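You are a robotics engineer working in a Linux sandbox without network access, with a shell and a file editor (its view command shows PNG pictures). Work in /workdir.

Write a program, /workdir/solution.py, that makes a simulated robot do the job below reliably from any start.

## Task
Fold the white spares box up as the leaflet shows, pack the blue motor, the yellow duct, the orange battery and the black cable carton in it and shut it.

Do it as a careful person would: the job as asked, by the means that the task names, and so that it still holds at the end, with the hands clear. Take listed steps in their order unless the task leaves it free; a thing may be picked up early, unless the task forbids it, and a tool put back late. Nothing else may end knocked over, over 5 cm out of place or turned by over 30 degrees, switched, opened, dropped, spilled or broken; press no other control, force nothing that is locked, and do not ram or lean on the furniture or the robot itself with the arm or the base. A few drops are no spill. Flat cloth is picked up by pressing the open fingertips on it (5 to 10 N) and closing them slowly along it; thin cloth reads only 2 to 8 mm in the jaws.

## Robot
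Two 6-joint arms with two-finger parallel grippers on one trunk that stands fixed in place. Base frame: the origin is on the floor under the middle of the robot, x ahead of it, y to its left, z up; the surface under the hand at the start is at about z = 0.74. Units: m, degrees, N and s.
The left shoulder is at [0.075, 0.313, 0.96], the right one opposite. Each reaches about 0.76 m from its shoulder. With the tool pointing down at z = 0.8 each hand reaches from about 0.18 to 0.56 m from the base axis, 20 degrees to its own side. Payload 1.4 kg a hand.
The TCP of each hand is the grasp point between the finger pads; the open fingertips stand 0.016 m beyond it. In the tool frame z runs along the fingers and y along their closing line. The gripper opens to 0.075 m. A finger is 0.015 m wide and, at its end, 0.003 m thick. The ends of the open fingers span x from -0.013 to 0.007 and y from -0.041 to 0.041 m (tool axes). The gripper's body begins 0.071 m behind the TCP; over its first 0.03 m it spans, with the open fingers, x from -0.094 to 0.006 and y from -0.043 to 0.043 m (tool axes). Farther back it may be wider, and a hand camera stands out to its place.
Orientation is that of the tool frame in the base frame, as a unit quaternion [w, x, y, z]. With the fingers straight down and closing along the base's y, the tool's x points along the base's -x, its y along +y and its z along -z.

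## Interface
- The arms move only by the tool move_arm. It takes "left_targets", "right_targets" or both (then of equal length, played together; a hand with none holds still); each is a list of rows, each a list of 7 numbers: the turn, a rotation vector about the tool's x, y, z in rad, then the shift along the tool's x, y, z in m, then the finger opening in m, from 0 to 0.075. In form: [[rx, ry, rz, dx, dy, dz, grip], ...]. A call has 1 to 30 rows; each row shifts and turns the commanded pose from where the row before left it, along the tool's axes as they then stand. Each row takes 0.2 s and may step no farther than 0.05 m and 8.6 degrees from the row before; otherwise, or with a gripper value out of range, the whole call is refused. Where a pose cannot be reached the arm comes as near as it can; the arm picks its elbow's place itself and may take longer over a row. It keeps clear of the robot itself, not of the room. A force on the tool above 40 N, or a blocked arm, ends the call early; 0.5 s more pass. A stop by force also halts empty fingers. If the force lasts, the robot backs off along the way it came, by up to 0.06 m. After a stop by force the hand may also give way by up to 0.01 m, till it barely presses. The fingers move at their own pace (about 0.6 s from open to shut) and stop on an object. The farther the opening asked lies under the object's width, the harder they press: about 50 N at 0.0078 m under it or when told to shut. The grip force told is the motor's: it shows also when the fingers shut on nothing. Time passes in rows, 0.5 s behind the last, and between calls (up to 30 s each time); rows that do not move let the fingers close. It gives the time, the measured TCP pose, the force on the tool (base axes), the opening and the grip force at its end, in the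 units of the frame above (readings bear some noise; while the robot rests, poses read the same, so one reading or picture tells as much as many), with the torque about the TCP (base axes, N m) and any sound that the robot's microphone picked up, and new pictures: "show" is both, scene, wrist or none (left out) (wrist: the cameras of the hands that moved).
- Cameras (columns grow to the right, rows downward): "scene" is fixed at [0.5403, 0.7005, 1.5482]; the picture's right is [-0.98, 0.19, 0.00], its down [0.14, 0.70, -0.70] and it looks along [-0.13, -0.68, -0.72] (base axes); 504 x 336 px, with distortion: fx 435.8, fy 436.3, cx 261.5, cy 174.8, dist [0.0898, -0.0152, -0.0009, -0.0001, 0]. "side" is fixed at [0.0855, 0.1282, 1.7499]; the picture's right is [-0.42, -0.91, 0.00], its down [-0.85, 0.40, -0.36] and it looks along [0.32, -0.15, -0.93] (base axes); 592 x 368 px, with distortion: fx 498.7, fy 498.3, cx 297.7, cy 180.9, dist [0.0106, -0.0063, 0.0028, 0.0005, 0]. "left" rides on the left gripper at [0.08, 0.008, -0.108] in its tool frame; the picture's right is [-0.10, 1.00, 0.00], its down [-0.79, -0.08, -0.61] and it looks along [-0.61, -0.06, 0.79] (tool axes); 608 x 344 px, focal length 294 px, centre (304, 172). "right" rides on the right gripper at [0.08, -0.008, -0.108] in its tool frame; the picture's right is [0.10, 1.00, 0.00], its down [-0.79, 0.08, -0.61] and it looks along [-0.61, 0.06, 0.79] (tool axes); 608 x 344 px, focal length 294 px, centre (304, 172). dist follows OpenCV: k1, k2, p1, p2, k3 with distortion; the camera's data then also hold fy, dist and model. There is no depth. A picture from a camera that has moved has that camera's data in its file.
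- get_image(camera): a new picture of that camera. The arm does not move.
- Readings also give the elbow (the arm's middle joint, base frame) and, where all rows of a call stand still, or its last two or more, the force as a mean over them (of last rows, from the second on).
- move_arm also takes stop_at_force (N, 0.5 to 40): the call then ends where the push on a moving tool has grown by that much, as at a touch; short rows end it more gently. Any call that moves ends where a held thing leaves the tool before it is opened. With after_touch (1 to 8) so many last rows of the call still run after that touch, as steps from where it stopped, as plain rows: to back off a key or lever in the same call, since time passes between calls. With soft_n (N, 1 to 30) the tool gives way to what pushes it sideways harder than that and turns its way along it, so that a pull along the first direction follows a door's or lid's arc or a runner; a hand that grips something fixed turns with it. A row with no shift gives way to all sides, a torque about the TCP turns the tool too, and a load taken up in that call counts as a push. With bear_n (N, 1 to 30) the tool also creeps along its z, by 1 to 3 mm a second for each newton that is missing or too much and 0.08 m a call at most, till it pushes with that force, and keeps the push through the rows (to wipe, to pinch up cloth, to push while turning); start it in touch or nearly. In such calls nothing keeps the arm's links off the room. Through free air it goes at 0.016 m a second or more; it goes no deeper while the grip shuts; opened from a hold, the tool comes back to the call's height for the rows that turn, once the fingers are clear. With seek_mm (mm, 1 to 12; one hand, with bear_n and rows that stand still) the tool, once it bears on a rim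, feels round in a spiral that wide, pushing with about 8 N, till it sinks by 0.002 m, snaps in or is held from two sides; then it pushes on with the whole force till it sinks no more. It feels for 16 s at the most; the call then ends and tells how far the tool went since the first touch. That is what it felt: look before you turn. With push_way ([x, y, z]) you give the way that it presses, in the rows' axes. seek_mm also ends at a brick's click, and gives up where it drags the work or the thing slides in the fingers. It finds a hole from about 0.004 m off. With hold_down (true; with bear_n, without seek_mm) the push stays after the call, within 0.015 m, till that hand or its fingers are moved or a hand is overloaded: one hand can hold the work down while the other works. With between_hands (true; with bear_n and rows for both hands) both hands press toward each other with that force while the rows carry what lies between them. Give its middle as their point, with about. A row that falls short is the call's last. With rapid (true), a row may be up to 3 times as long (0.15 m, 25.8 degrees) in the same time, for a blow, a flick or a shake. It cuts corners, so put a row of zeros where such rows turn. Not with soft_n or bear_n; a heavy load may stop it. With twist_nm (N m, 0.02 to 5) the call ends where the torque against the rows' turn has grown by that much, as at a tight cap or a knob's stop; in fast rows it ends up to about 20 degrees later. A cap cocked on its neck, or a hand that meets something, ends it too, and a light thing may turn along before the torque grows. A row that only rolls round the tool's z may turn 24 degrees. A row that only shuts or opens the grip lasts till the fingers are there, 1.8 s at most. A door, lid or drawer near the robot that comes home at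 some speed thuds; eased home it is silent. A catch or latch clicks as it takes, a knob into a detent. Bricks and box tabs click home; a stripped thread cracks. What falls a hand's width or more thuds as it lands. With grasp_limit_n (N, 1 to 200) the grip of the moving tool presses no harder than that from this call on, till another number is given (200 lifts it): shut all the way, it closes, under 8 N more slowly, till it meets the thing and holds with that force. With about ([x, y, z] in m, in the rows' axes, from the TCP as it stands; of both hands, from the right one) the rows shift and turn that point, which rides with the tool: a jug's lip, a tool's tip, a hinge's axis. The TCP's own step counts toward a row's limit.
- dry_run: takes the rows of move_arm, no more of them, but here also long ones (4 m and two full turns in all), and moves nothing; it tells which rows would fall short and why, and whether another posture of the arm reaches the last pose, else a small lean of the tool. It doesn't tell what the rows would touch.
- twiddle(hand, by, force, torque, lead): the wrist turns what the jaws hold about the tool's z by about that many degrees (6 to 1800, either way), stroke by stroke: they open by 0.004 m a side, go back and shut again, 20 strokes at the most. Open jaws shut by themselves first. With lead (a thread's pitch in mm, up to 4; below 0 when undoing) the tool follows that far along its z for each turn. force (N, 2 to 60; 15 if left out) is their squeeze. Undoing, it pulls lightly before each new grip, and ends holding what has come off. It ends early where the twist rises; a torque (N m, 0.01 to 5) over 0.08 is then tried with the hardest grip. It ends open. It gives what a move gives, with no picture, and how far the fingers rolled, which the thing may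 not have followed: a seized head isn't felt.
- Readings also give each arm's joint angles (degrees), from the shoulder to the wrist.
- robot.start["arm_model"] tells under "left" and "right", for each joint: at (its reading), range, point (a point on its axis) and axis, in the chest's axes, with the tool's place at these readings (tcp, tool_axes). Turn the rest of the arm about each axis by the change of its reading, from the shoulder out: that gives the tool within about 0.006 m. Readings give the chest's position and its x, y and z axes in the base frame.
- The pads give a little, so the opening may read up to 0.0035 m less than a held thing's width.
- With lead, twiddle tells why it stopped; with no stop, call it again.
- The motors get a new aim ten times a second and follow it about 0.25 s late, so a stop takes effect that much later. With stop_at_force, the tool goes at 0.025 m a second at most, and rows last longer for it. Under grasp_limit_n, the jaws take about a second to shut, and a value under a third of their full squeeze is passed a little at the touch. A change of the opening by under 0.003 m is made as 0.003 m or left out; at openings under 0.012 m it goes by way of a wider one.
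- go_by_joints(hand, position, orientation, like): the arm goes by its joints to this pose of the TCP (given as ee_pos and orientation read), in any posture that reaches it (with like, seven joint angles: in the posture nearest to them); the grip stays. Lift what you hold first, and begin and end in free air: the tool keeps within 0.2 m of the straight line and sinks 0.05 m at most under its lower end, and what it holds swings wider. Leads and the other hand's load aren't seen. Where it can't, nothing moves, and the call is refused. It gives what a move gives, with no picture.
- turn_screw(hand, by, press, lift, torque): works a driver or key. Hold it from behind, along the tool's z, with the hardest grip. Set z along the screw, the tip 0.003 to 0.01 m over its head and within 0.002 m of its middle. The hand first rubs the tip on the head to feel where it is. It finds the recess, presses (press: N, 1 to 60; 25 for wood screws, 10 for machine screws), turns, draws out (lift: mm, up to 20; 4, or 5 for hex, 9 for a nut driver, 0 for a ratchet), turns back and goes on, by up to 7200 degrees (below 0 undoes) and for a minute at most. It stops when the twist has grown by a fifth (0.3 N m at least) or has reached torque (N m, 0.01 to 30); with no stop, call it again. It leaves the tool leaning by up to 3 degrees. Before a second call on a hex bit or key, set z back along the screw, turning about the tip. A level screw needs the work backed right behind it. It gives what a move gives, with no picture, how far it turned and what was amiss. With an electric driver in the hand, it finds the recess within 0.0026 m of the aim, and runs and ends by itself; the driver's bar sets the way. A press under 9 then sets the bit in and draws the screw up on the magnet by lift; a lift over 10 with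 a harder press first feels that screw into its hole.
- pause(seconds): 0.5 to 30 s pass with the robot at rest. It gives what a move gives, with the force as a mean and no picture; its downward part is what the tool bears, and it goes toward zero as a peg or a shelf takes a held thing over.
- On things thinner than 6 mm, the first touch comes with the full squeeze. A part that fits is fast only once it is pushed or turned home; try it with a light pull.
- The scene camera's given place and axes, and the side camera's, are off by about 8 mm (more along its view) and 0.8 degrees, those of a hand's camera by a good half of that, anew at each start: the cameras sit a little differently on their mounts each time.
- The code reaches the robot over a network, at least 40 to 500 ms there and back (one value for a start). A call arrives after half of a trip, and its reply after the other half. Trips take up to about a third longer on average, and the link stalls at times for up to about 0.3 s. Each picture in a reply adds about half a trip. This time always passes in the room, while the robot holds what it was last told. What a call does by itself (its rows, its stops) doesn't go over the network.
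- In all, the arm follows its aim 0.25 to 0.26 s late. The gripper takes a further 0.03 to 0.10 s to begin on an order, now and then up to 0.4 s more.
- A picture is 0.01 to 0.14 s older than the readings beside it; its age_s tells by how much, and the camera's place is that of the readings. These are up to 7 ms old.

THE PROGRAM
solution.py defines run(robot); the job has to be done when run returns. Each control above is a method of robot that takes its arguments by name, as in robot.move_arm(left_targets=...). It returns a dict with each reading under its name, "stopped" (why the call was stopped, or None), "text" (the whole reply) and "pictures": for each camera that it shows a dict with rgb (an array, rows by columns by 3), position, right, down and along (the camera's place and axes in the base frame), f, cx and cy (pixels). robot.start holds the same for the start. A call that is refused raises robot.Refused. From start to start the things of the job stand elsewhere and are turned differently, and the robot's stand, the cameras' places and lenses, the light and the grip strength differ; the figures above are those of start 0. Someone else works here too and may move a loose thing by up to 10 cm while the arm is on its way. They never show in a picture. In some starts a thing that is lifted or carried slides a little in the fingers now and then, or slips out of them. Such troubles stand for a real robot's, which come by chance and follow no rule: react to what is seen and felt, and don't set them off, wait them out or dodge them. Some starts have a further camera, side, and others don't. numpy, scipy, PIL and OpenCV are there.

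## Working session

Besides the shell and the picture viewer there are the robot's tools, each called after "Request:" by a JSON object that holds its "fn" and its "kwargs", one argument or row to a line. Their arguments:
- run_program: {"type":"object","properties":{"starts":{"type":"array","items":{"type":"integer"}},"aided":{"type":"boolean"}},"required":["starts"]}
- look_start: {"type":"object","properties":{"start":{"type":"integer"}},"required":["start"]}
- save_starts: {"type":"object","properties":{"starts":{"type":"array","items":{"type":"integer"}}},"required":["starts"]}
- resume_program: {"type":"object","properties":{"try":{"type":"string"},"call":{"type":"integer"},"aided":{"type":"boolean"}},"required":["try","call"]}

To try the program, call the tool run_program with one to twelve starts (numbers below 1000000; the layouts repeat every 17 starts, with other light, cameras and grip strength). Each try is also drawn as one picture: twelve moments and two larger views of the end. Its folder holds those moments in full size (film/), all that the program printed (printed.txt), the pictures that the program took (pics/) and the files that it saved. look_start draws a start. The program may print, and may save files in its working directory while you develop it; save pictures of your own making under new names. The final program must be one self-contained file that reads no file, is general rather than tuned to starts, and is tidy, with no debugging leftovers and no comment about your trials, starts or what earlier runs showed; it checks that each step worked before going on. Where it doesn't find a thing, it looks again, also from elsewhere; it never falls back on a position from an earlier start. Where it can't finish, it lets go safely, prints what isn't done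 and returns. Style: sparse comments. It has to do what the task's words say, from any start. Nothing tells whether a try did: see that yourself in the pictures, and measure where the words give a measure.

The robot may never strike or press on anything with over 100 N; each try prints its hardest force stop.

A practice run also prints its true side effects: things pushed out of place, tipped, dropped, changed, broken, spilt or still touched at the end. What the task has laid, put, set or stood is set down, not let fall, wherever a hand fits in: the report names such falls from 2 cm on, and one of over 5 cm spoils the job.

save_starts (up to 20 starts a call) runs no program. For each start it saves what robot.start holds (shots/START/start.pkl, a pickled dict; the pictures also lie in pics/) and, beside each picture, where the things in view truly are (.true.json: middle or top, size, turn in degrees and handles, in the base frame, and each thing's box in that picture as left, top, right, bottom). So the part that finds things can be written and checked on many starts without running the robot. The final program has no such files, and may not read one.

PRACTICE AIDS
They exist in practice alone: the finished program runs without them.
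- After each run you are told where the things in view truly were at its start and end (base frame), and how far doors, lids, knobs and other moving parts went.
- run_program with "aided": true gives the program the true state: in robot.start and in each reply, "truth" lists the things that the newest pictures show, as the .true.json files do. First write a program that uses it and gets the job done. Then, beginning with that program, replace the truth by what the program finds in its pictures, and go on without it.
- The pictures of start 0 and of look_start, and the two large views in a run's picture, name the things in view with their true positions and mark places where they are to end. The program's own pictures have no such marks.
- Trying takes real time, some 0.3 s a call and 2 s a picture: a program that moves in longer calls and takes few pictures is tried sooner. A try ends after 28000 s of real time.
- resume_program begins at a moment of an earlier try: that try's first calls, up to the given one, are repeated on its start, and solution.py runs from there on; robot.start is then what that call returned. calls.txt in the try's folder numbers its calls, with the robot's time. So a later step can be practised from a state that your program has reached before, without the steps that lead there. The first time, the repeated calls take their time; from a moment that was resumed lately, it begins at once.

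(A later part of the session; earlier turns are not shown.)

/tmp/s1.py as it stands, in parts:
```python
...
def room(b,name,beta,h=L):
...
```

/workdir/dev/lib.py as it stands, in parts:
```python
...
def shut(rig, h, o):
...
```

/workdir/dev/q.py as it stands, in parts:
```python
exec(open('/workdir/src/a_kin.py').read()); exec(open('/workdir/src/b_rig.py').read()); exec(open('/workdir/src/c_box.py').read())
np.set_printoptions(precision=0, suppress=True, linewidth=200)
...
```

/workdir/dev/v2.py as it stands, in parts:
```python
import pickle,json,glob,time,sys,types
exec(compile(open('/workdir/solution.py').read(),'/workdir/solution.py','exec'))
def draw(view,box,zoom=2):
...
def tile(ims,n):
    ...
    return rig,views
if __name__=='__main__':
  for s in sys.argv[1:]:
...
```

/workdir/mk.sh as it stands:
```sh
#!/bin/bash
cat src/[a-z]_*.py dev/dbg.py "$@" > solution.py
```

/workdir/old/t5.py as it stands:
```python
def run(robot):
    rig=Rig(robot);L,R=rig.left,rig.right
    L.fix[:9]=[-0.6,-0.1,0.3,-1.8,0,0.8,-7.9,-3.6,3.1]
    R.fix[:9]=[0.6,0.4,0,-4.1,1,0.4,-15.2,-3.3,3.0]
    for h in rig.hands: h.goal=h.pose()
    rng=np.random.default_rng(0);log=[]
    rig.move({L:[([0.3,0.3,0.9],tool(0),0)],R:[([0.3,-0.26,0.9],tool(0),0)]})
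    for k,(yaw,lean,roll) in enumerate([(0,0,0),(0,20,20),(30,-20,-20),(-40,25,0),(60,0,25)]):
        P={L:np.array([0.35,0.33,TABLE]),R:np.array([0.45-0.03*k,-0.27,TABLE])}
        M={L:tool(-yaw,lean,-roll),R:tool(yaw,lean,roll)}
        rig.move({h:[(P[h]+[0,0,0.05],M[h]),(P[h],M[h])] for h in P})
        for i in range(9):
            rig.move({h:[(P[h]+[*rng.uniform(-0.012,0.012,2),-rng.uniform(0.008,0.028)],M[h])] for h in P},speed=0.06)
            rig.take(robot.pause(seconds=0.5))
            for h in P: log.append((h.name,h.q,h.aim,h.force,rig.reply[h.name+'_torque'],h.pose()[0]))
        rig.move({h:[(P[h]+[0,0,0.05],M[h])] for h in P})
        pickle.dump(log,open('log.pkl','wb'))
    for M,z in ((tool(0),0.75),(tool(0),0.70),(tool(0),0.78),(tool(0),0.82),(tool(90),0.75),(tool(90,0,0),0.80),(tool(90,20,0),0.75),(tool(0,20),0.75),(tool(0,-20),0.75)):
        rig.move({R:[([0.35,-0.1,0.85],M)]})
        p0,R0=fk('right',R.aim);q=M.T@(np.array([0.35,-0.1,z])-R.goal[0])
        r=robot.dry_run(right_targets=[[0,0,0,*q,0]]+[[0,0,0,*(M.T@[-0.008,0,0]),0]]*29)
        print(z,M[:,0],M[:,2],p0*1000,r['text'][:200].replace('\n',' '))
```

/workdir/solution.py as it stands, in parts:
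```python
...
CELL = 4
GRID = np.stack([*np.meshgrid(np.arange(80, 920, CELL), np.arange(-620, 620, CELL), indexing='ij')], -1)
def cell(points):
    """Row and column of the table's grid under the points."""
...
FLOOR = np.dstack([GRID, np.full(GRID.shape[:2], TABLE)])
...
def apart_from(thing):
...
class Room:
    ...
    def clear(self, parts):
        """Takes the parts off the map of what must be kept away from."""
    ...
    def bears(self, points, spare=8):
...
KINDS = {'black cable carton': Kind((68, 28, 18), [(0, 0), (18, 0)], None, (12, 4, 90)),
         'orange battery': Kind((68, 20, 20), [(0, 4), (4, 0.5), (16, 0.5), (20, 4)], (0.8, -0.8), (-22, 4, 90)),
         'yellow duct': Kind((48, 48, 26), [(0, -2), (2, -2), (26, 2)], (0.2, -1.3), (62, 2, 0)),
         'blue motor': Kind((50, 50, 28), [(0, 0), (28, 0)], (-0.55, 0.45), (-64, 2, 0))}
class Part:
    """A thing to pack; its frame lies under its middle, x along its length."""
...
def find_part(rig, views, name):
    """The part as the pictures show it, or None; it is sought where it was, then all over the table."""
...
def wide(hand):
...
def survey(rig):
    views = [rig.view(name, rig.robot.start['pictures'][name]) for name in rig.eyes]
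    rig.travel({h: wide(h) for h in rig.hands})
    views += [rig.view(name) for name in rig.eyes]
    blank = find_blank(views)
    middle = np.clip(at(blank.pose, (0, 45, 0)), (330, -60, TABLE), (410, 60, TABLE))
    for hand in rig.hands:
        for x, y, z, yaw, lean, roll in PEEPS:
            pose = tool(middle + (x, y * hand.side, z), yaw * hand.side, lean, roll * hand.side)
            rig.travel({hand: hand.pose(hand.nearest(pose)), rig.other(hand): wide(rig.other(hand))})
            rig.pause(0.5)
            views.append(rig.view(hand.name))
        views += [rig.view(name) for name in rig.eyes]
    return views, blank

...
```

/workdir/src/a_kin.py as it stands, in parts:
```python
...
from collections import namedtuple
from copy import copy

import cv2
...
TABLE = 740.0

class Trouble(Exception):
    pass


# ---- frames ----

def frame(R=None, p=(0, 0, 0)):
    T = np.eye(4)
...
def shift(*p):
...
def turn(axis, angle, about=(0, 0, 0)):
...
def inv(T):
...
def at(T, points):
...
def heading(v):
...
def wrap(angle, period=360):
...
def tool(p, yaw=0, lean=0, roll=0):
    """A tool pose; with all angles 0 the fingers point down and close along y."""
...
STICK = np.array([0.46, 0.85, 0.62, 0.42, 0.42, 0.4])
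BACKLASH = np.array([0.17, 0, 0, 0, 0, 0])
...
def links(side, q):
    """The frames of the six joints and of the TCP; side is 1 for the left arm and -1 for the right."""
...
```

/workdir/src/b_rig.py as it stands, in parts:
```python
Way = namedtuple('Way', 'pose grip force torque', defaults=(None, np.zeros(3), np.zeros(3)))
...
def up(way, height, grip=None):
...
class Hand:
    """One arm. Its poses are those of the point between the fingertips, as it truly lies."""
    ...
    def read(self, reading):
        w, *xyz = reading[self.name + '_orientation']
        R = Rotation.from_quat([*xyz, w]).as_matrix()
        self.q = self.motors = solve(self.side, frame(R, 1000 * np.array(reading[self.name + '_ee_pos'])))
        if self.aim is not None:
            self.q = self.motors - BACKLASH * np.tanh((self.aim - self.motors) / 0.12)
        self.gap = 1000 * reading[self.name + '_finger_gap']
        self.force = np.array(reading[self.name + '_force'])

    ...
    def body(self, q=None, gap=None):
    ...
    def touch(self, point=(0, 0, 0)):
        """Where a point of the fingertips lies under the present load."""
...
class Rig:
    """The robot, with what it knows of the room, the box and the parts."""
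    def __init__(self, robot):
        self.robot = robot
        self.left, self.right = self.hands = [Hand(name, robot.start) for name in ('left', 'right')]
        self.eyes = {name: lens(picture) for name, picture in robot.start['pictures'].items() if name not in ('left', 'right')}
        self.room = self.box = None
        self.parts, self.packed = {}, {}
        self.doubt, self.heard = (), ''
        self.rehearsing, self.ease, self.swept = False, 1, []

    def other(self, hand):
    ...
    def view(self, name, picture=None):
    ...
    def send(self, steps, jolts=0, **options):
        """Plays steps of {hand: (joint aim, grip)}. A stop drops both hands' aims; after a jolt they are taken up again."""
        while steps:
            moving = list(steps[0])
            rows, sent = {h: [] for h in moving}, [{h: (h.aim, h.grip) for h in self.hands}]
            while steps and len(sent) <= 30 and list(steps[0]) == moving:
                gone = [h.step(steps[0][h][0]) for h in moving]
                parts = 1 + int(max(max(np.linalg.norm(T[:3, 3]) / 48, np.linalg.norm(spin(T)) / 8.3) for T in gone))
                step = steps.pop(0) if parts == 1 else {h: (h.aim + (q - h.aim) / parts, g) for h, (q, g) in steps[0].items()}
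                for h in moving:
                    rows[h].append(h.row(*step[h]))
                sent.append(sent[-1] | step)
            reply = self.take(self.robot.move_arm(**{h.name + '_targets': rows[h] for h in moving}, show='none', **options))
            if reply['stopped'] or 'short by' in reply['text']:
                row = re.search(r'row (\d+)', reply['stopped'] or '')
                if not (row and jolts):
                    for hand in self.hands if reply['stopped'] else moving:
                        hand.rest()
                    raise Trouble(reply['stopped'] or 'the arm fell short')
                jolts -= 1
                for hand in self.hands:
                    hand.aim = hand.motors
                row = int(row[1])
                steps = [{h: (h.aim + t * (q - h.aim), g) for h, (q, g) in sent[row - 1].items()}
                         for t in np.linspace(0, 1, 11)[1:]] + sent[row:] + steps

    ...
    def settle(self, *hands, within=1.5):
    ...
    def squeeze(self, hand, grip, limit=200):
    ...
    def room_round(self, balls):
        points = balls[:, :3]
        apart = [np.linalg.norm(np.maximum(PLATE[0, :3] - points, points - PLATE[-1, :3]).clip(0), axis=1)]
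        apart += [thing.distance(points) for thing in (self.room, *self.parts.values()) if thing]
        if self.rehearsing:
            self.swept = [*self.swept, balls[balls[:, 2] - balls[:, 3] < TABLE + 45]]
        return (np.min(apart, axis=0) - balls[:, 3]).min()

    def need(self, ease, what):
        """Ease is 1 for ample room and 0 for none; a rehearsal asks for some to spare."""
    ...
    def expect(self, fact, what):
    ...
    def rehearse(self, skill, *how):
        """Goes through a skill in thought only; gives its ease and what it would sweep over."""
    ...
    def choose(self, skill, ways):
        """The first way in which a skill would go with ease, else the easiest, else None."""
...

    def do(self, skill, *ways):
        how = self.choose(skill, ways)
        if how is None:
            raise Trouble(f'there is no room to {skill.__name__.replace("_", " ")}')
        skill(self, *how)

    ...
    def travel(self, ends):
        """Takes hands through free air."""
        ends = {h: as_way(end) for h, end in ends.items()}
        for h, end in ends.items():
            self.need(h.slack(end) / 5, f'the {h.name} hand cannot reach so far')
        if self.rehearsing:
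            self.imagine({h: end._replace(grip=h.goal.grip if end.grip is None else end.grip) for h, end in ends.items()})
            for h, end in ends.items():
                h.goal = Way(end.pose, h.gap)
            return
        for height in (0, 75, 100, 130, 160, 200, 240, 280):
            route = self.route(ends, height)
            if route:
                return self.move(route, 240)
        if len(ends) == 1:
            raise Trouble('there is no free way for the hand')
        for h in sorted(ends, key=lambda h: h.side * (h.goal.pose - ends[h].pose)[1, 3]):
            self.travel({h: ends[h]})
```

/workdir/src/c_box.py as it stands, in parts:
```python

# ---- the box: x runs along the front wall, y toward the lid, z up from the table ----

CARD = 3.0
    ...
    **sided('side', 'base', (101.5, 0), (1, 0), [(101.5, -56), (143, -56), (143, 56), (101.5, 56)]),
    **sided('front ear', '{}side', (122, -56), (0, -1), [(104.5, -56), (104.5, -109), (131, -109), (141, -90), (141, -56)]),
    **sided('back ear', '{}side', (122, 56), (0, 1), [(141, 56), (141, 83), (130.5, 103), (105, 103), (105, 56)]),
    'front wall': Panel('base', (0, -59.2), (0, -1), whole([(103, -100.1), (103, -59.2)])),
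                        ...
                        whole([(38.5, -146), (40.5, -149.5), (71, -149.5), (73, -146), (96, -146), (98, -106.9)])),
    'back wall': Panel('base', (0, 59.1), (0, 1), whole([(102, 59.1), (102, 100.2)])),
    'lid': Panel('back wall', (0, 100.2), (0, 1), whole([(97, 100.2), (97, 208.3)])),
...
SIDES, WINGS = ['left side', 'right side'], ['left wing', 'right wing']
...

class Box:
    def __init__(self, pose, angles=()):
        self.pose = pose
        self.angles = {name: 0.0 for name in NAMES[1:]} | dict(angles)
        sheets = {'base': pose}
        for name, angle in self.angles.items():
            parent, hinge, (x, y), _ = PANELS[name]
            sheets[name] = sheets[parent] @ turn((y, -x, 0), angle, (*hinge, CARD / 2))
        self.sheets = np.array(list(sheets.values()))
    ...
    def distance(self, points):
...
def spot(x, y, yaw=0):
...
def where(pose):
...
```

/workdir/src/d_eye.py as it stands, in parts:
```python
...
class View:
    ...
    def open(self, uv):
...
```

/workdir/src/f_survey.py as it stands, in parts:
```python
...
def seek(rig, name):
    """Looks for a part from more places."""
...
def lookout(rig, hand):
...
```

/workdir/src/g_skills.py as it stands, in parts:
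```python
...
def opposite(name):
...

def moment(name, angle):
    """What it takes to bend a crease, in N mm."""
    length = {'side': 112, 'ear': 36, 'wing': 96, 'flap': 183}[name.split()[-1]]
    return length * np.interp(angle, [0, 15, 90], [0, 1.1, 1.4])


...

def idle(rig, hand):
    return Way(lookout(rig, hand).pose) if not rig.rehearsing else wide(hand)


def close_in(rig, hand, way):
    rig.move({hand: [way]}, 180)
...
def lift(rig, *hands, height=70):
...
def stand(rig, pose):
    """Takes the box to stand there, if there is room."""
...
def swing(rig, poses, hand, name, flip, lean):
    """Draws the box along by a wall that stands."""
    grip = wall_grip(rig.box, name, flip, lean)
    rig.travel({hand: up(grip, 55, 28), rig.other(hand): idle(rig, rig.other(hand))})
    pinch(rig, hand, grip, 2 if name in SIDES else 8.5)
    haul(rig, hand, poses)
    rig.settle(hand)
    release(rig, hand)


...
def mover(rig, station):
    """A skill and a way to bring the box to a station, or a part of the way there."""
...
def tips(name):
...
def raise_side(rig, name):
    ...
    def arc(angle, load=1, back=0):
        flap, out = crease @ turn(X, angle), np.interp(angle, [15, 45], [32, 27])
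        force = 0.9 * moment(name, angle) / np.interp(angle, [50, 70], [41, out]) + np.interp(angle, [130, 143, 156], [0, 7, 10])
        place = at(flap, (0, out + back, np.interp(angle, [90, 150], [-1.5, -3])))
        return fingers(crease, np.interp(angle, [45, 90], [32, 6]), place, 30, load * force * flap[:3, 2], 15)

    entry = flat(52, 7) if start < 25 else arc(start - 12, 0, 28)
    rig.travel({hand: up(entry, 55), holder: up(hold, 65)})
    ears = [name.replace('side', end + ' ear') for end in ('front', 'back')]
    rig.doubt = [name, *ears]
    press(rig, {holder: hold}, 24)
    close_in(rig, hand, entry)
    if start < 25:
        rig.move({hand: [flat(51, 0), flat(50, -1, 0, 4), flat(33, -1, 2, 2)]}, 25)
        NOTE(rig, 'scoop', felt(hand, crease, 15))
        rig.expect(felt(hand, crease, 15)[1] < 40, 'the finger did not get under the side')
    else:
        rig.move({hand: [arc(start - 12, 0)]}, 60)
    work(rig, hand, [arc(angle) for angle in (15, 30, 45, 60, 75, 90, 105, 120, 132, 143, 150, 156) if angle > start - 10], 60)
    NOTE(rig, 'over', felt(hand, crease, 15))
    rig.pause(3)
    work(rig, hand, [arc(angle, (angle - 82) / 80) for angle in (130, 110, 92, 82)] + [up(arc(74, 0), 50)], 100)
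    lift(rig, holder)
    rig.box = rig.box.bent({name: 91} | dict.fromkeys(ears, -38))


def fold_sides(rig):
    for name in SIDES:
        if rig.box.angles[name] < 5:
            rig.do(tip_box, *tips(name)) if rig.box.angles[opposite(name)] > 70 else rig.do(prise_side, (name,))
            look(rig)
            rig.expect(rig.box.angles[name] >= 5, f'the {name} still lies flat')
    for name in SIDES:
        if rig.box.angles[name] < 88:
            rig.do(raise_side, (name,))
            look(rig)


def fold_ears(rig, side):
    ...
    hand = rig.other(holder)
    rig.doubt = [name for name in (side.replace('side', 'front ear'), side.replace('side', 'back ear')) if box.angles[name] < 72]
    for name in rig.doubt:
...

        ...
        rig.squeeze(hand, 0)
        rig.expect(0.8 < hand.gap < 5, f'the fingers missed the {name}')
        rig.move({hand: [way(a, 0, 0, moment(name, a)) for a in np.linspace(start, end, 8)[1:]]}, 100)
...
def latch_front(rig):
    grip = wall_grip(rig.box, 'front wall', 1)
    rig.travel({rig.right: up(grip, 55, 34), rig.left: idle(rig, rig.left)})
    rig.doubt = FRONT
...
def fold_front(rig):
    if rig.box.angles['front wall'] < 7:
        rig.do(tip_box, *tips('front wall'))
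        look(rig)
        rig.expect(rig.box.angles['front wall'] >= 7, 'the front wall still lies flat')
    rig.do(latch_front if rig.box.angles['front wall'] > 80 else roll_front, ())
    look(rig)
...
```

View /workdir/start0/pics/000_side.png

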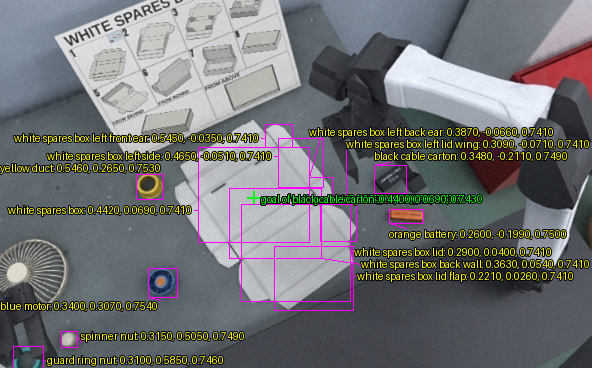

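```bash
cd /workdir; mkdir -p bak; cp -r src bak/src_1320; cat > dev/layouts.py <<'EOF'
import json,glob,pickle,numpy as np
for s in range(17):
    T={}
    for f in glob.glob(f'/workdir/shots/{s}/pics/*.true.json'):
        for t in json.load(open(f))['things']: T[t['name']]=t
    cams=list(pickle.load(open(f'/workdir/shots/{s}/start.pkl','rb'))['pictures'])
    f=lambda n:(lambda t:'%4d %4d %4d'%(t['centre'][0]*1000,t['centre'][1]*1000,t['yaw']))(T[n]) if n in T else '      ?       '
    print('%2d'%s,'|'.join(f(n) for n in ['white spares box','blue motor','yellow duct','orange battery','black cable carton']),'side' in cams)
EOF
python dev/layouts.py
```

```text
 0  442   69  101| 340  307  -18| 546  265  122| 260 -199 -120| 348 -211  -78 True
 1  416   74   70| 542  318   79| 383  293  -23| 495 -211  147| 394 -202  -25 True
 2  521   13   91| 681  214  172| 485  271   12| 494 -320  -27| 416 -216   39 True
 3  431   58  -65| 549  329  -21| 364  364  -78| 472 -148   64| 669  -94  158 True
 4  444  -65 -107| 565  163  112| 453  170 -113| 469 -282  101| 638 -285 -123 True
 5  265   56  -72| 480  324  113| 368  293   35| 210 -169  -56| 458 -162  160 True
 6  371  -70 -108| 477  234  -65| 441  118  -11| 321 -312  -59| 488 -353  -95 True
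 7  410   22  159| 324  259  -72| 596  156  -93| 651 -354  143| 437 -332  -13 True
 8  296   27  -80| 314  230   98| 318  329   74| 524 -238  112| 323 -209  122 True
 9  372   -9 -178| 363  293  112| 234  279 -159| 263 -267 -101| 477 -306  -77 True
10  258 -127  -90| 496   23  -42| 460  225   76| 430 -344  -67| 338 -335  120 True
11  320 -127 -119| 306  129  -38| 416  148 -115| 329 -433  -28| 280 -331   15 True
12  355   -9 -116| 295  239   -1| 560  128   32| 317 -175  159| 337 -254  131 True
13  365   34  -98| 445  357   -2| 388  245  -75| 396 -182  -99| 605 -148  174 True
14  359  -51  -95| 519  168   50| 458  278 -168| 441 -258   21| 346 -259 -139 True
15  467  -28   -1| 296   20  -57| 303  237  -42| 420 -284  102| 599 -272   42 True
16  336   39   -4| 304  344  138| 620  385  -30| 288 -182    2| 415 -197   71 True
```

```bash
cd /workdir; cat > src/h_job.py <<'EOF'


# ---- carrying the parts ----

def sight(rig, hand, name):
    if rig.rehearsing:
        return rig.parts[name]
    rig.pause(0.5)
    part = find_part(rig, [rig.view(camera) for camera in (*rig.eyes, hand.name)], name)
    rig.parts[name] = part or seek(rig, name)
    rig.expect(part, f'the {name} is not where it was')
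    return part


def fit_in(rig, hand):
    """Rehearses whether the fingers and their load fit between the box's walls and what is packed."""
    if rig.rehearsing:
        balls = np.vstack([*hand.body()[:2], np.c_[at(hand.pose(), hand.load[:, :3]), hand.load[:, 3]]])
        balls = balls[balls[:, 2] > TABLE + 12]
        things = [rig.box, *(Part(name, rig.box.pose @ pose) for name, pose in rig.packed.items())]
        rig.need(0.3 + min((thing.distance(balls[:, :3]) - balls[:, 3]).min() for thing in things) / 5, 'the fingers would not fit')


def pick(rig, name, hand, yaw, lean):
    was = rig.parts[name]
    width = was.size[1]
    grip = tool(at(was.pose, 7 * Z), yaw, lean)
    rig.travel({hand: up(grip @ shift(0, 0, -35), 35, min(width + 36, 75)), rig.other(hand): wide(rig.other(hand))})
    part = sight(rig, hand, name)
    moved = where(part.pose) - where(was.pose)
    rig.expect(np.hypot(*moved[:2]) < 15 and (part.round or abs(wrap(moved[2], 180)) < 12), f'the {name} has moved')
    grip = shift(*moved[:2], 0) @ grip
    rig.held = name
    close_in(rig, hand, up(grip, 30))
    rig.move({hand: [grip]}, 100)
    fit_in(rig, hand)
    rig.squeeze(hand, width - 7)
    rig.expect(-4.5 < hand.gap - width < 5, f'the fingers missed the {name}')
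    points = Part(name, inv(tool(7 * Z, 0, lean))).points()
    hand.load = np.c_[points, np.zeros(len(points))]
    return grip


def put(rig, hand, name, end):
    height = lambda pose: 56 if rig.box.distance(pose[:3, 3] + 15 * Z)[0] < 45 else 25
    lift(rig, hand, height=height(hand.goal.pose))
    rig.travel({hand: up(end, height(end))})
    rig.settle(hand)
    rig.expect(hand.gap > hand.grip + 2, f'the {name} has slipped out')
    rig.move({hand: [up(end, 8)]}, 100)
    rig.move({hand: [Way(end, None, -2 * Z)]}, 30)
    rig.move({hand: [hand.goal._replace(grip=KINDS[name].size[1] + 9)]}, 30)
    fit_in(rig, hand)
    hand.load = np.zeros((0, 4))
    lift(rig, hand)


def carry(rig, name, hand, yaw, lean, target):
    start = pick(rig, name, hand, yaw, lean)
    try:
        put(rig, hand, name, target @ tool(7 * Z, 0, lean))
    except Trouble:
        if len(hand.load) and hand.gap > hand.grip + 2 and not rig.rehearsing:
            put(rig, hand, name, start)
        raise
    rig.parts[name], rig.held = Part(name, target), None


def takes(rig, name, leans):
    """Hands and angles with which a part can be picked up; the jaws turn a bar that lies askew between them."""
    part = rig.parts[name]
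    for lean in leans:
        for hand in sorted(rig.hands, key=lambda h: -h.side * part.pose[1, 3]):
            ahead = heading(part.pose[:3, 3] - hand.shoulder)
            along = ahead + wrap(where(part.pose)[2] - ahead, 180)
            yaws = ([ahead + a for a in (0, 25, -25, 50, -50, 80, -80)] if part.round else
                    [a + b for b in (0, 15, -15, 30, -30) for a in (along, along + 180)])
            how = rig.choose(pick, [(name, hand, yaw, lean) for yaw in yaws])
            if how:
                yield how


def pack(rig, name):
    x, y, yaw = KINDS[name].berth
    ends, turns = ((x, -x), (0, 180, 20, -20, 160, 200)) if rig.parts[name].round else ((x,), (0, 180))
    berths = [rig.box.pose @ shift(x, y, CARD) @ turn(Z, yaw + more) for more in turns for x in ends]
    rig.do(carry, ((*take, berth) for take in takes(rig, name, (10, 0, 20)) for berth in berths))
    part = sight(rig, min(rig.hands, key=lambda h: abs(h.goal.pose[1, 3])), name)
    pose = inv(rig.box.pose) @ part.pose
    NOTE(rig, 'packed', where(pose))
    rig.expect((np.abs(pose[:2, 3]) < (85, 45)).all(), f'the {name} is not in the box')
    rig.packed[name] = pose
    del rig.parts[name]


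def park(rig, name, taken):
    """Sets a part down on bare table that is not taken; tells whether it could."""
    part = rig.parts[name]
    spare = np.min([taken, rig.room.apart - 15, apart_from(rig.box) - 10]
                   + [apart_from(other) - 20 for other in rig.parts.values() if other is not part], 0) - part.size[0] / 2
    free = rig.room.bare & rig.room.bears(FLOOR, 15 + part.size[0] / 2) & (spare > 5)

    def ways():
        for take in takes(rig, name, (10, 0, 20, 30, 40, 48)):
            hand, places = take[1], GRID[::4, ::4][free[::4, ::4]]
            reach = np.linalg.norm(places - hand.shoulder[:2], axis=1)
            cost = np.abs(reach - 340) + 0.3 * np.linalg.norm(places - part.pose[:2, 3], axis=1) - 4 * spare[cell(places)].clip(0, 25)
            for place in places[np.argsort(cost + 1e4 * (reach > 470))][:min(25, (reach <= 470).sum())]:
                yield *take, spot(*place, heading(place - hand.shoulder[:2]))

    how = rig.choose(carry, ways())
    if how:
        carry(rig, *how)
    return bool(how)


# ---- the job ----

Step = namedtuple('Step', 'what done skill homes')


def stations(rig, homes):
    """Places for the box about those that suit a step, the nearest first."""
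    now = where(rig.box.pose)
    nearest = min(abs(wrap(home[2] - now[2])) for home in homes)
    offsets = (np.array(list(np.ndindex(9, 5, 5))) - (4, 2, 2)) * (22, 28, 10)
    places = np.vstack([home + offsets for home in homes if abs(wrap(home[2] - now[2])) < nearest + 25])
    cost = np.linalg.norm(np.tile(offsets, (len(places) // len(offsets), 1)) * (1, 1, 2.5), axis=1)
    cost += 0.3 * np.linalg.norm(np.c_[places[:, :2] - now[:2], 2.5 * wrap(places[:, 2] - now[2])], axis=1)
    return [spot(*place) for place in places[np.argsort(cost)]]


def advance(rig, step):
    """Does a step where the box stands, or moves the box toward a place where it can be done."""
    def there(rig, station):
        stand(rig, station)
        step.skill(rig)

    yaw = where(rig.box.pose)[2]
    here = any(abs(wrap(home[2] - yaw)) < 32 for home in step.homes) and rig.rehearse(step.skill)[0]
    places = stations(rig, step.homes) if here < 0.35 else []
    for _ in range(4):
        how = rig.choose(there, [(place,) for place in places])
        if how is None or rig.rehearse(there, *how)[0] < here + 0.15:
            break
        move = mover(rig, *how)
        if move:
            NOTE(rig, 'move to', where(how[0]), move[0].__name__, move[1][1:])
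            move[0](rig, *move[1])
            return look(rig)
        places = [place for place in places if np.abs(place - how[0])[:2, 3].max() > 25]
    if not here:
        raise Cramped(f'there is no room to {step.what}')
    NOTE(rig, step.what, here)
    step.skill(rig)


def fold_in_thought(rig):
    rig.parts = {}
    for step in FOLDING[max(rig.stage - 1, 0):]:
        for _ in range(6):
            if step.homes and not step.done(rig):
                advance(rig, step)


def make_room(rig):
    """Parks the parts that would be in the way of the folding, or lie too far off to be packed."""
    balls = np.vstack([np.zeros((1, 4)), *rig.rehearse(fold_in_thought)[1]])
    free = np.ones(GRID.shape[:2], np.uint8)
    for ball in balls:
        cv2.circle(free, tuple(map(int, cell(ball)[::-1])), int(ball[3] / CELL), 0, -1)
    taken = CELL * cv2.distanceTransform(free, cv2.DIST_L2, 5) - 12
    awkward = [name for name, part in rig.parts.items()
               if taken[cell(part.points())].min() < 0 or not any(takes(rig, name, (10, 0, 20)))]
    NOTE(rig, 'awkward', awkward)
    for name in 2 * awkward:
        if name in awkward and park(rig, name, taken):
            NOTE(rig, 'parked', name, where(rig.parts[name].pose))
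            awkward.remove(name)
    rig.tidy = True


def bent(least, *names):
    return lambda rig: min(rig.box.angles[name] for name in names) >= least


def ears(side):
    return side.replace('side', 'front ear'), side.replace('side', 'back ear')


ACROSS, ALONG = [(392, 10, -90), (392, 10, 90)], [(375, -10, 0)]
FOLDING = [
    Step('make room', lambda rig: rig.tidy, make_room, None),
    Step('raise the sides', bent(88, *SIDES), fold_sides, ACROSS),
    *(Step(f'fold in the ears of the {side}', bent(72, *ears(side)), partial(fold_ears, side=side), ACROSS) for side in SIDES),
    Step('roll in the front wall', lambda rig: bent(85, 'front wall')(rig) and 'click' in rig.heard, fold_front, ALONG),
    Step('raise the lid', bent(22, 'back wall'), raise_lid, ALONG),
    Step('fold the left wing', bent(85, WINGS[0]), lambda rig: rig.do(fold_wing, [(WINGS[0], a) for a in (24, 30, 18)]), [(445, -50, 7)]),
    Step('fold the right wing', bent(85, WINGS[1]), lambda rig: rig.do(fold_wing, [(WINGS[1], a) for a in (30, 24, 36)]), [(365, -30, 40)]),
    Step('fold the flap', bent(40, 'flap'), lambda rig: rig.do(fold_flap, [(35,), (25,), (45,)]), [(385, 0, -10)])]
JOB = [
    Step('find the box and the parts', lambda rig: len(rig.parts) == len(KINDS), survey, None),
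    *FOLDING,
    *(Step(f'pack the {name}', lambda rig, name=name: name in rig.packed, partial(pack, name=name), [(385, 30, -75)]) for name in KINDS),
    Step('shut the lid', bent(82, 'back wall', 'lid'), shut_lid, [(390, 0, -10)])]


def let_go(rig):
    """Eases off, opens the fingers and draws both hands back."""
    for hand in sorted(rig.hands, key=lambda h: h.goal.force[2], reverse=True):
        pose, grip = hand.pose(), min(hand.gap + 14 * (hand.gap > hand.grip + 0.5), 75)
        back = pose @ shift(0, 0, -40)
        for way in (Way(pose), Way(pose, grip), back, up(back, 40).pose):
            with suppress(Trouble):
                if pose[2, 3] < TABLE + 160:
                    rig.move({hand: [way if isinstance(way, Way) else hand.pose(hand.nearest(way))]}, 100)
        hand.load = np.zeros((0, 4))
    rig.held = None


def finish(rig, step):
    """Works at a step till it is seen to be done; tells whether it is."""
    trouble = None
    for _ in range(12):
        try:
            if trouble and rig.stage:
                look(rig)
                if isinstance(trouble, Cramped):
                    make_room(rig)
            MARK(rig)
            if step.done(rig):
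                return True
            trouble = None
            advance(rig, step) if step.homes else step.skill(rig)
        except Trouble as error:
            trouble = error
            print(f'Trying to {step.what}: {trouble}.')
            let_go(rig)
    return False


def run(robot):
    rig = RESUMED(Rig(robot))
    while rig.stage < len(JOB) and finish(rig, JOB[rig.stage]):
        rig.stage += 1
    with suppress(Trouble):
        rig.travel({hand: wide(hand) for hand in rig.hands})
    undone = [step.what for step in JOB[rig.stage:]]
    print('Not done: ' + ', '.join(undone) + '.' if undone else 'The box is folded, packed and shut.')
EOF
python - <<'EOF'
import re
def sub(f,a,b,n=1):
    s=open(f).read(); assert a in s,(f,a); open(f,'w').write(s.replace(a,b) if n==0 else s.replace(a,b,n))
sub('src/a_kin.py','from copy import copy\n','from contextlib import suppress\nfrom copy import copy\nfrom functools import partial\n')
sub('src/a_kin.py','class Trouble(Exception):\n    pass\n','class Trouble(Exception):\n    pass\n\n\nclass Cramped(Trouble):\n    pass\n')
sub('src/b_rig.py',"self.parts, self.packed = {}, {}\n","self.parts, self.packed, self.held = {}, {}, None\n        self.stage, self.tidy = 0, False\n")
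sub('src/b_rig.py',"apart += [thing.distance(points) for thing in (self.room, *self.parts.values()) if thing]","apart += [thing.distance(points) for name, thing in [('', self.room), *self.parts.items()] if thing and name != self.held]")
sub('src/b_rig.py',"def do(self, skill, *ways):","def do(self, skill, ways=((),)):")
sub('src/b_rig.py',"(0, 75, 100, 130,","(0, 66, 80, 100, 130,")
g='src/g_skills.py'
sub(g,'''def idle(rig, hand):
    return Way(lookout(rig, hand).pose) if not rig.rehearsing else wide(hand)


''','')
sub(g,'idle(rig, rig.other(hand))','wide(rig.other(hand))')
sub(g,'idle(rig, rig.left)','wide(rig.left)')
sub(g,"rig.do(tip_box, *tips(name)) if rig.box.angles[opposite(name)] > 70 else rig.do(prise_side, (name,))","rig.do(tip_box, tips(name)) if rig.box.angles[opposite(name)] > 70 else rig.do(prise_side, [(name,)])")
sub(g,"rig.do(raise_side, (name,))","rig.do(raise_side, [(name,)])")
sub(g,"rig.do(tip_box, *tips('front wall'))","rig.do(tip_box, tips('front wall'))")
sub(g,"else roll_front, ())","else roll_front)")
sub(g,"def moment(name",'''def ears(side):
    return side.replace('side', 'front ear'), side.replace('side', 'back ear')


def moment(name''')
sub(g,"""    ears = [name.replace('side', end + ' ear') for end in ('front', 'back')]
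    rig.doubt = [name, *ears]""","    rig.doubt = [name, *ears(name)]")
sub(g,"dict.fromkeys(ears, -38)","dict.fromkeys(ears(name), -38)")
sub(g,"for name in (side.replace('side', 'front ear'), side.replace('side', 'back ear')) if","for name in ears(side) if")
sub('src/h_job.py','''def ears(side):
    return side.replace('side', 'front ear'), side.replace('side', 'back ear')


''','')
sub('src/c_box.py',"class Box:","class Box:")
EOF
cat > dev/dbg.py <<'EOF'

import pickle, os, sys, glob, time as _time
np.set_printoptions(precision=1, suppress=True, linewidth=200)
PARTS_ = ['left side', 'right side', 'left front ear', 'right front ear', 'left back ear', 'right back ear', 'front wall', 'wall top', 'inner wall', 'back wall', 'lid', 'left lid wing', 'right lid wing', 'lid flap']
MINE = {p: p.replace('lid wing', 'wing').replace('lid flap', 'flap') for p in PARTS_}
SHORT = dict(zip(MINE.values(), 'LS RS LF RF LB RB FW WT IW BW LID LW RW FL'.split()))
TRUTH = {}; WHY = []; SCORES = {}; ROUGH = {}; STEPS = []; DBG = dict(calls=0, log=None, cheat=False)
def log(*a):
    if DBG['log'] is None: DBG['log'] = open('log.txt', 'w', buffering=1)
    print(*a, file=DBG['log'])
_print = print
def print(*a, file=None, **k):
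    _print(*a, file=file, **k)
    if file is None: log('>>', *a)
def note(reply):
    for t in reply.get('truth') or []: TRUTH[t['name']] = dict(t, when=reply['time'])
def debug(rig):
    r = rig.reply; note(r)
    for line in r['text'].splitlines():
        if any(w in line for w in ('sound', 'heard', 'short by', 'thud')): log('  !', r['time'], line[:160])
    if r['stopped']: log("  ! stopped", r['time'], r["stopped"][:120])
def angles():
    return {MINE[p]: TRUTH['white spares box ' + p]['now'] for p in PARTS_ if 'white spares box ' + p in TRUTH}
def true_box():
    b = TRUTH['white spares box']
    return Box(spot(b['centre'][0] * 1000, b['centre'][1] * 1000, b['yaw']), angles())
def pack_views(views):
    return [(v.name, v.picture, [(q, g) for h, q, g in v.arms]) for v in views]
def fmt(v):
    if isinstance(v, Hand): return v.name
    if isinstance(v, (tuple, list)): return '(' + ' '.join(map(fmt, v)) + ')'
    if isinstance(v, (float, np.floating)): return f'{v:.2f}' if abs(v) <= 1 else f'{v:.1f}'
    return str(v)
def NOTE(rig, label, *values):
    if not rig.rehearsing: log(' ', rig.reply['time'], label, *map(fmt, values))
def PRESSED(rig, presses):
    if not rig.rehearsing: NOTE(rig, 'pressed', *[h.touch() - w.pose[:3, 3] for h, w in presses.items()])
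class _P(pickle.Pickler):
    def persistent_id(s, o):
        if o is DBG.get('robot'): return 'robot'
        if isinstance(o, type) and globals().get(o.__name__) is o and o.__name__ in ('Rig', 'Hand', 'Way', 'Box', 'Room', 'Part', 'View'): return o.__name__
class _U(pickle.Unpickler):
    def persistent_load(s, k): return DBG.get('robot') if k == 'robot' else globals()[k]
def save(name, thing):
    with open(name, 'wb') as f: _P(f).dump(thing)
def load(name):
    with open(name, 'rb') as f: return _U(f).load()
def key(r): return '%07.1f_%d' % (r['time'], round(1e4 * sum(r['left_ee_pos']) + 3e4 * sum(r['right_ee_pos'])))
def SURVEY(rig, views):
    save('survey.pkl', dict(start=rig.robot.start, views=pack_views(views), truth=TRUTH))
def MARK(rig):
    if rig.stage:
        save(f'state_{key(rig.reply)}.pkl', (rig, TRUTH))
        if DBG.get('stage') != rig.stage: log('==', rig.reply['time'], 'stage', rig.stage, JOB[rig.stage].what, '| cpu', round(_time.process_time()))
        if rig.stage == 1 and 'white spares box' in TRUTH and DBG.get('stage') != 1:
            DBG['gauge'] = rig.gauge = rig.box.pose @ inv(true_box().pose)
            log('  box', where(rig.box.pose), 'off', where(rig.box.pose) - where(true_box().pose), 'near/right', rig.room.near, rig.room.right, SCORES)
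            for n, p in rig.parts.items():
                if n in TRUTH: log('  ', n, where(p.pose), 'off', p.pose[:2, 3] - at(rig.gauge, 1000 * np.array(TRUTH[n]['centre']))[:2], 0 if p.round else round(wrap(where(p.pose)[2] - TRUTH[n]['yaw'], 180)))
        DBG['stage'] = rig.stage
        if rig.stage >= DBG.get('stop', 99): raise SystemExit
def RESUMED(rig):
    DBG['robot'] = robot = rig.robot; note(robot.start); rig.reply = robot.start
    if robot.start['time'] > 0:
        rig, truth = load(sorted(glob.glob(f'/workdir/runs/*/state_{key(robot.start)}.pkl'))[-1]); TRUTH.update(truth); DBG['stage'] = -1
    return rig
def LOOKED(rig, views, guess, box, share):
    t = rig.reply['time']
    for v in views: note(dict(truth=getattr(v, 'truth', None), time=t))
    rig.swept = []
    save('look_%07.1f.pkl' % t, (rig, pack_views(views), guess, box, TRUTH))
    text = f'  {t} look {where(box.pose)} share {share:.2f}'
    if 'white spares box' in TRUTH and hasattr(rig, 'gauge'):
        true = true_box(); true = true.moved(rig.gauge @ true.pose); a = angles()
        fresh = lambda n: any(TRUTH.get('white spares box ' + p, {}).get('when', -9) >= t - 0.1 for p in PARTS_ if MINE[p] == n)
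        text += f' off {where(inv(true.pose) @ box.pose)} ' + ' '.join(f'{SHORT[n]} {box.angles[n]:.0f}/{a.get(n, np.nan):.0f}' + '?' * (not fresh(n)) for n in box.angles if n in rig.doubt or abs(box.angles[n] - a.get(n, 0)) > 3)
        if DBG['cheat'] and (np.abs(where(inv(true.pose) @ box.pose)).max() > 4 or any(fresh(n) and abs(box.angles[n] - a[n]) > 4 for n in a)):
            box = (true if np.abs(where(inv(true.pose) @ box.pose)).max() > 4 else box).bent(box.angles | {n: a[n] for n in a if fresh(n)}); text += ' CHEAT'
    else:
        text += ' ' + ' '.join(f'{SHORT[n]} {box.angles[n]:.0f}' for n in box.angles if n in rig.doubt or abs(box.angles[n] - guess.angles[n]) > 3)
    log(text)
    return box
_view = Rig.view
def _view_with_truth(self, name, picture=None):
    if picture is None:
        r = self.robot.get_image(camera=name); note(dict(r, time=self.reply['time'])); picture = r['pictures'][name]
    return _view(self, name, picture)
Rig.view = _view_with_truth
_run = run
def run(robot):
    try: _run(robot)
    except SystemExit: print('debug stop')
    except Exception:
        import traceback; log(traceback.format_exc()); raise
EOF
cat > dev/fake.py <<'EOF'
"""Kinematic stand-in with perfect skills. usage: fake.py [-v] starts..."""
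import sys, pickle, os, json, glob, time, collections, numpy as np
from scipy.spatial.transform import Rotation as Ro
os.makedirs(f'/tmp/fake/{os.getpid()}', exist_ok=True); os.chdir(f'/tmp/fake/{os.getpid()}')
exec(compile(open('/workdir/solution.py').read(), '/workdir/solution.py', 'exec'))
class Fake:
    class Refused(Exception): pass
    def __init__(s, n):
        s.n = n; s.start = pickle.load(open(f'/workdir/shots/{n}/start.pkl', 'rb')); s.t = 0; s.calls = 0
        s.start['truth'] = [t for f in glob.glob(f'/workdir/shots/{n}/pics/*.true.json') for t in json.load(open(f))['things']]
        s.r = dict(s.start, truth=None)
    def reply(s):
        for h in s.rig.hands:
            T = links(h.side, h.aim)[-1]; x, y, z, w = Ro.from_matrix(T[:3, :3]).as_quat()
            s.r[h.name + '_ee_pos'] = T[:3, 3] / 1000; s.r[h.name + '_orientation'] = [w, x, y, z]
        s.calls += 1
        return dict(s.r, time=round(s.t, 1), stopped=None, text='')
    def move_arm(s, **k):
        n = len(k.get('left_targets') or k.get('right_targets')); s.t += 0.2 * n + 0.8
        for side in ('left', 'right'):
            if k.get(side + '_targets'): s.r[side + '_finger_gap'] = k[side + '_targets'][-1][6] + 0.003 * bool(len(getattr(s.rig, side).load))
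        return s.reply()
    def pause(s, seconds): s.t += seconds + 0.3; return s.reply()
    def get_image(s, camera): s.t += 0.4; return s.reply()
init = Rig.__init__
def hook(self, robot): init(self, robot); robot.rig = self; self.heard = 'click'
Rig.__init__ = hook
Hand.bias = lambda s, w, q: 0
Rig.expect = lambda *a: None
STICK[:] = 1e-3; BACKLASH[:] = 0
def fake_survey(rig):
    n = rig.robot.n; views = [rig.view(name, rig.robot.start['pictures'][name]) for name in rig.eyes]
    rig.box = true_box()
    rig.parts = {k: Part(k, spot(*1000 * np.array(TRUTH[k]['centre'][:2]), TRUTH[k]['yaw'])) for k in reversed(KINDS)}
    real = [f for f in sorted(glob.glob('/workdir/runs/*_start*/state_*.pkl')) if int(f.split('_start')[1].split('/')[0]) % 17 == n]
    if real:
        r = load(real[0])[0]; rig.room = r.room
    else:
        rig.room = Room(views, rig.box, rig.parts.values())
    rig.reply = rig.robot.reply()
JOB[0] = JOB[0]._replace(skill=fake_survey)
def look(rig):
    if not rig.rehearsing:
        rig.travel({hand: lookout(rig, hand) for hand in rig.hands}); rig.pause(2.5); rig.doubt = ()
def sight(rig, hand, name):
    rig.pause(2); return rig.parts[name]
def save(*a): pass
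verbose = '-v' in sys.argv
def log(*a):
    s = ' '.join(map(str, a))
    if verbose and any(w in s for w in ('move to', 'awkward', 'parked', '>>', 'near/right')) or verbose and any(st.what in s and '==' not in s for st in JOB): _print(s)
    if 'move to' in s: COUNT['moves'] += 1
    if 'parked' in s: COUNT['parks'] += 1
    if '>> Trying' in s: COUNT['troubles'] += 1; verbose or _print('    ', s)
    if '>> Trying' in s and verbose: _print('     ', collections.Counter(WHY[-300:]).most_common(4))
    if '>> Not done' in s: COUNT[s[13:40]] += 1
print = lambda *a: log('>>', *a)
if __name__ == '__main__':
    for n in [a for a in sys.argv[1:] if a != '-v']:
        COUNT = collections.Counter(); TRUTH.clear(); DBG['stage'] = 0; t0 = time.time()
        f = Fake(int(n)); _run(f); _print(n, 'time', round(f.t), 'calls', f.calls, 'cpu', round(time.time() - t0), dict(COUNT), flush=True)
EOF
./mk.sh; timeout 550 python dev/fake.py -v 13
```

```text
  box [365.  34. -98.] off [0. 0. 0.] near/right 228 -308 {}
  0 awkward (yellow duct orange battery black cable carton)
  16.3 parked yellow duct [416.  260.   -6.4]
  35.2 parked orange battery [ 400. -252.    8.]
  35.2 move to [326.  10. -80.] shove (120 10)
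  51.2 raise the sides 0.75
  155.8 move to [370.  10. -90.] swing (left left side -1 15)
  170.6 fold in the ears of the left side 1
  223.8 fold in the ears of the right side 1
  277.0 move to [353. -66. -10.] swing (left left side -1 15)
>> Trying to roll in the front wall: there is no room to roll in the front wall.
      [('the left hand cannot reach so far', 199), ('the box would touch something', 63), ('an arm would come too near something', 34), ('there is no room to tip box', 2)]
  296.0 awkward (black cable carton)
>> Trying to roll in the front wall: there is no room to roll in the front wall.
      [('the left hand cannot reach so far', 199), ('the box would touch something', 63), ('an arm would come too near something', 34), ('there is no room to tip box', 2)]
  299.8 awkward (black cable carton)
>> Trying to roll in the front wall: there is no room to roll in the front wall.
      [('the left hand cannot reach so far', 199), ('the box would touch something', 63), ('an arm would come too near something', 34), ('there is no room to tip box', 2)]
  303.6 awkward (black cable carton)
>> Trying to roll in the front wall: there is no room to roll in the front wall.
      [('the left hand cannot reach so far', 199), ('the box would touch something', 63), ('an arm would come too near something', 34), ('there is no room to tip box', 2)]
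  307.4 awkward (black cable carton)
>> Trying to roll in the front wall: there is no room to roll in the front wall.
      [('the left hand cannot reach so far', 199), ('the box would touch something', 63), ('an arm would come too near something', 34), ('there is no room to tip box', 2)]
  311.2 awkward (black cable carton)
>> Trying to roll in the front wall: there is no room to roll in the front wall.
      [('the left hand cannot reach so far', 199), ('the box would touch something', 63), ('an arm would come too near something', 34), ('there is no room to tip box', 2)]
  315.0 awkward (black cable carton)
>> Trying to roll in the front wall: there is no room to roll in the front wall.
      [('the left hand cannot reach so far', 199), ('the box would touch something', 63), ('an arm would come too near something', 34), ('there is no room to tip box', 2)]
  318.8 awkward (black cable carton)
>> Trying to roll in the front wall: there is no room to roll in the front wall.
      [('the left hand cannot reach so far', 199), ('the box would touch something', 63), ('an arm would come too near something', 34), ('there is no room to tip box', 2)]
  322.6 awkward (black cable carton)
>> Trying to roll in the front wall: there is no room to roll in the front wall.
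      [('the left hand cannot reach so far', 199), ('the box would touch something', 63), ('an arm would come too near something', 34), ('there is no room to tip box', 2)]
  326.4 awkward (black cable carton)
>> Trying to roll in the front wall: there is no room to roll in the front wall.
      [('the left hand cannot reach so far', 199), ('the box would touch something', 63), ('an arm would come too near something', 34), ('there is no room to tip box', 2)]
  330.2 awkward (black cable carton)
>> Trying to roll in the front wall: there is no room to roll in the front wall.
      [('the left hand cannot reach so far', 199), ('the box would touch something', 63), ('an arm would come too near something', 34), ('there is no room to tip box', 2)]
>> Not done: roll in the front wall, raise the lid, fold the left wing, fold the right wing, fold the flap, pack the black cable carton, pack the orange battery, pack the yellow duct, pack the blue motor, shut the lid.
13 time 333 calls 156 cpu 282 {'parks': 2, 'moves': 3, 'troubles': 11, 'roll in the front wall, rai': 1}
```

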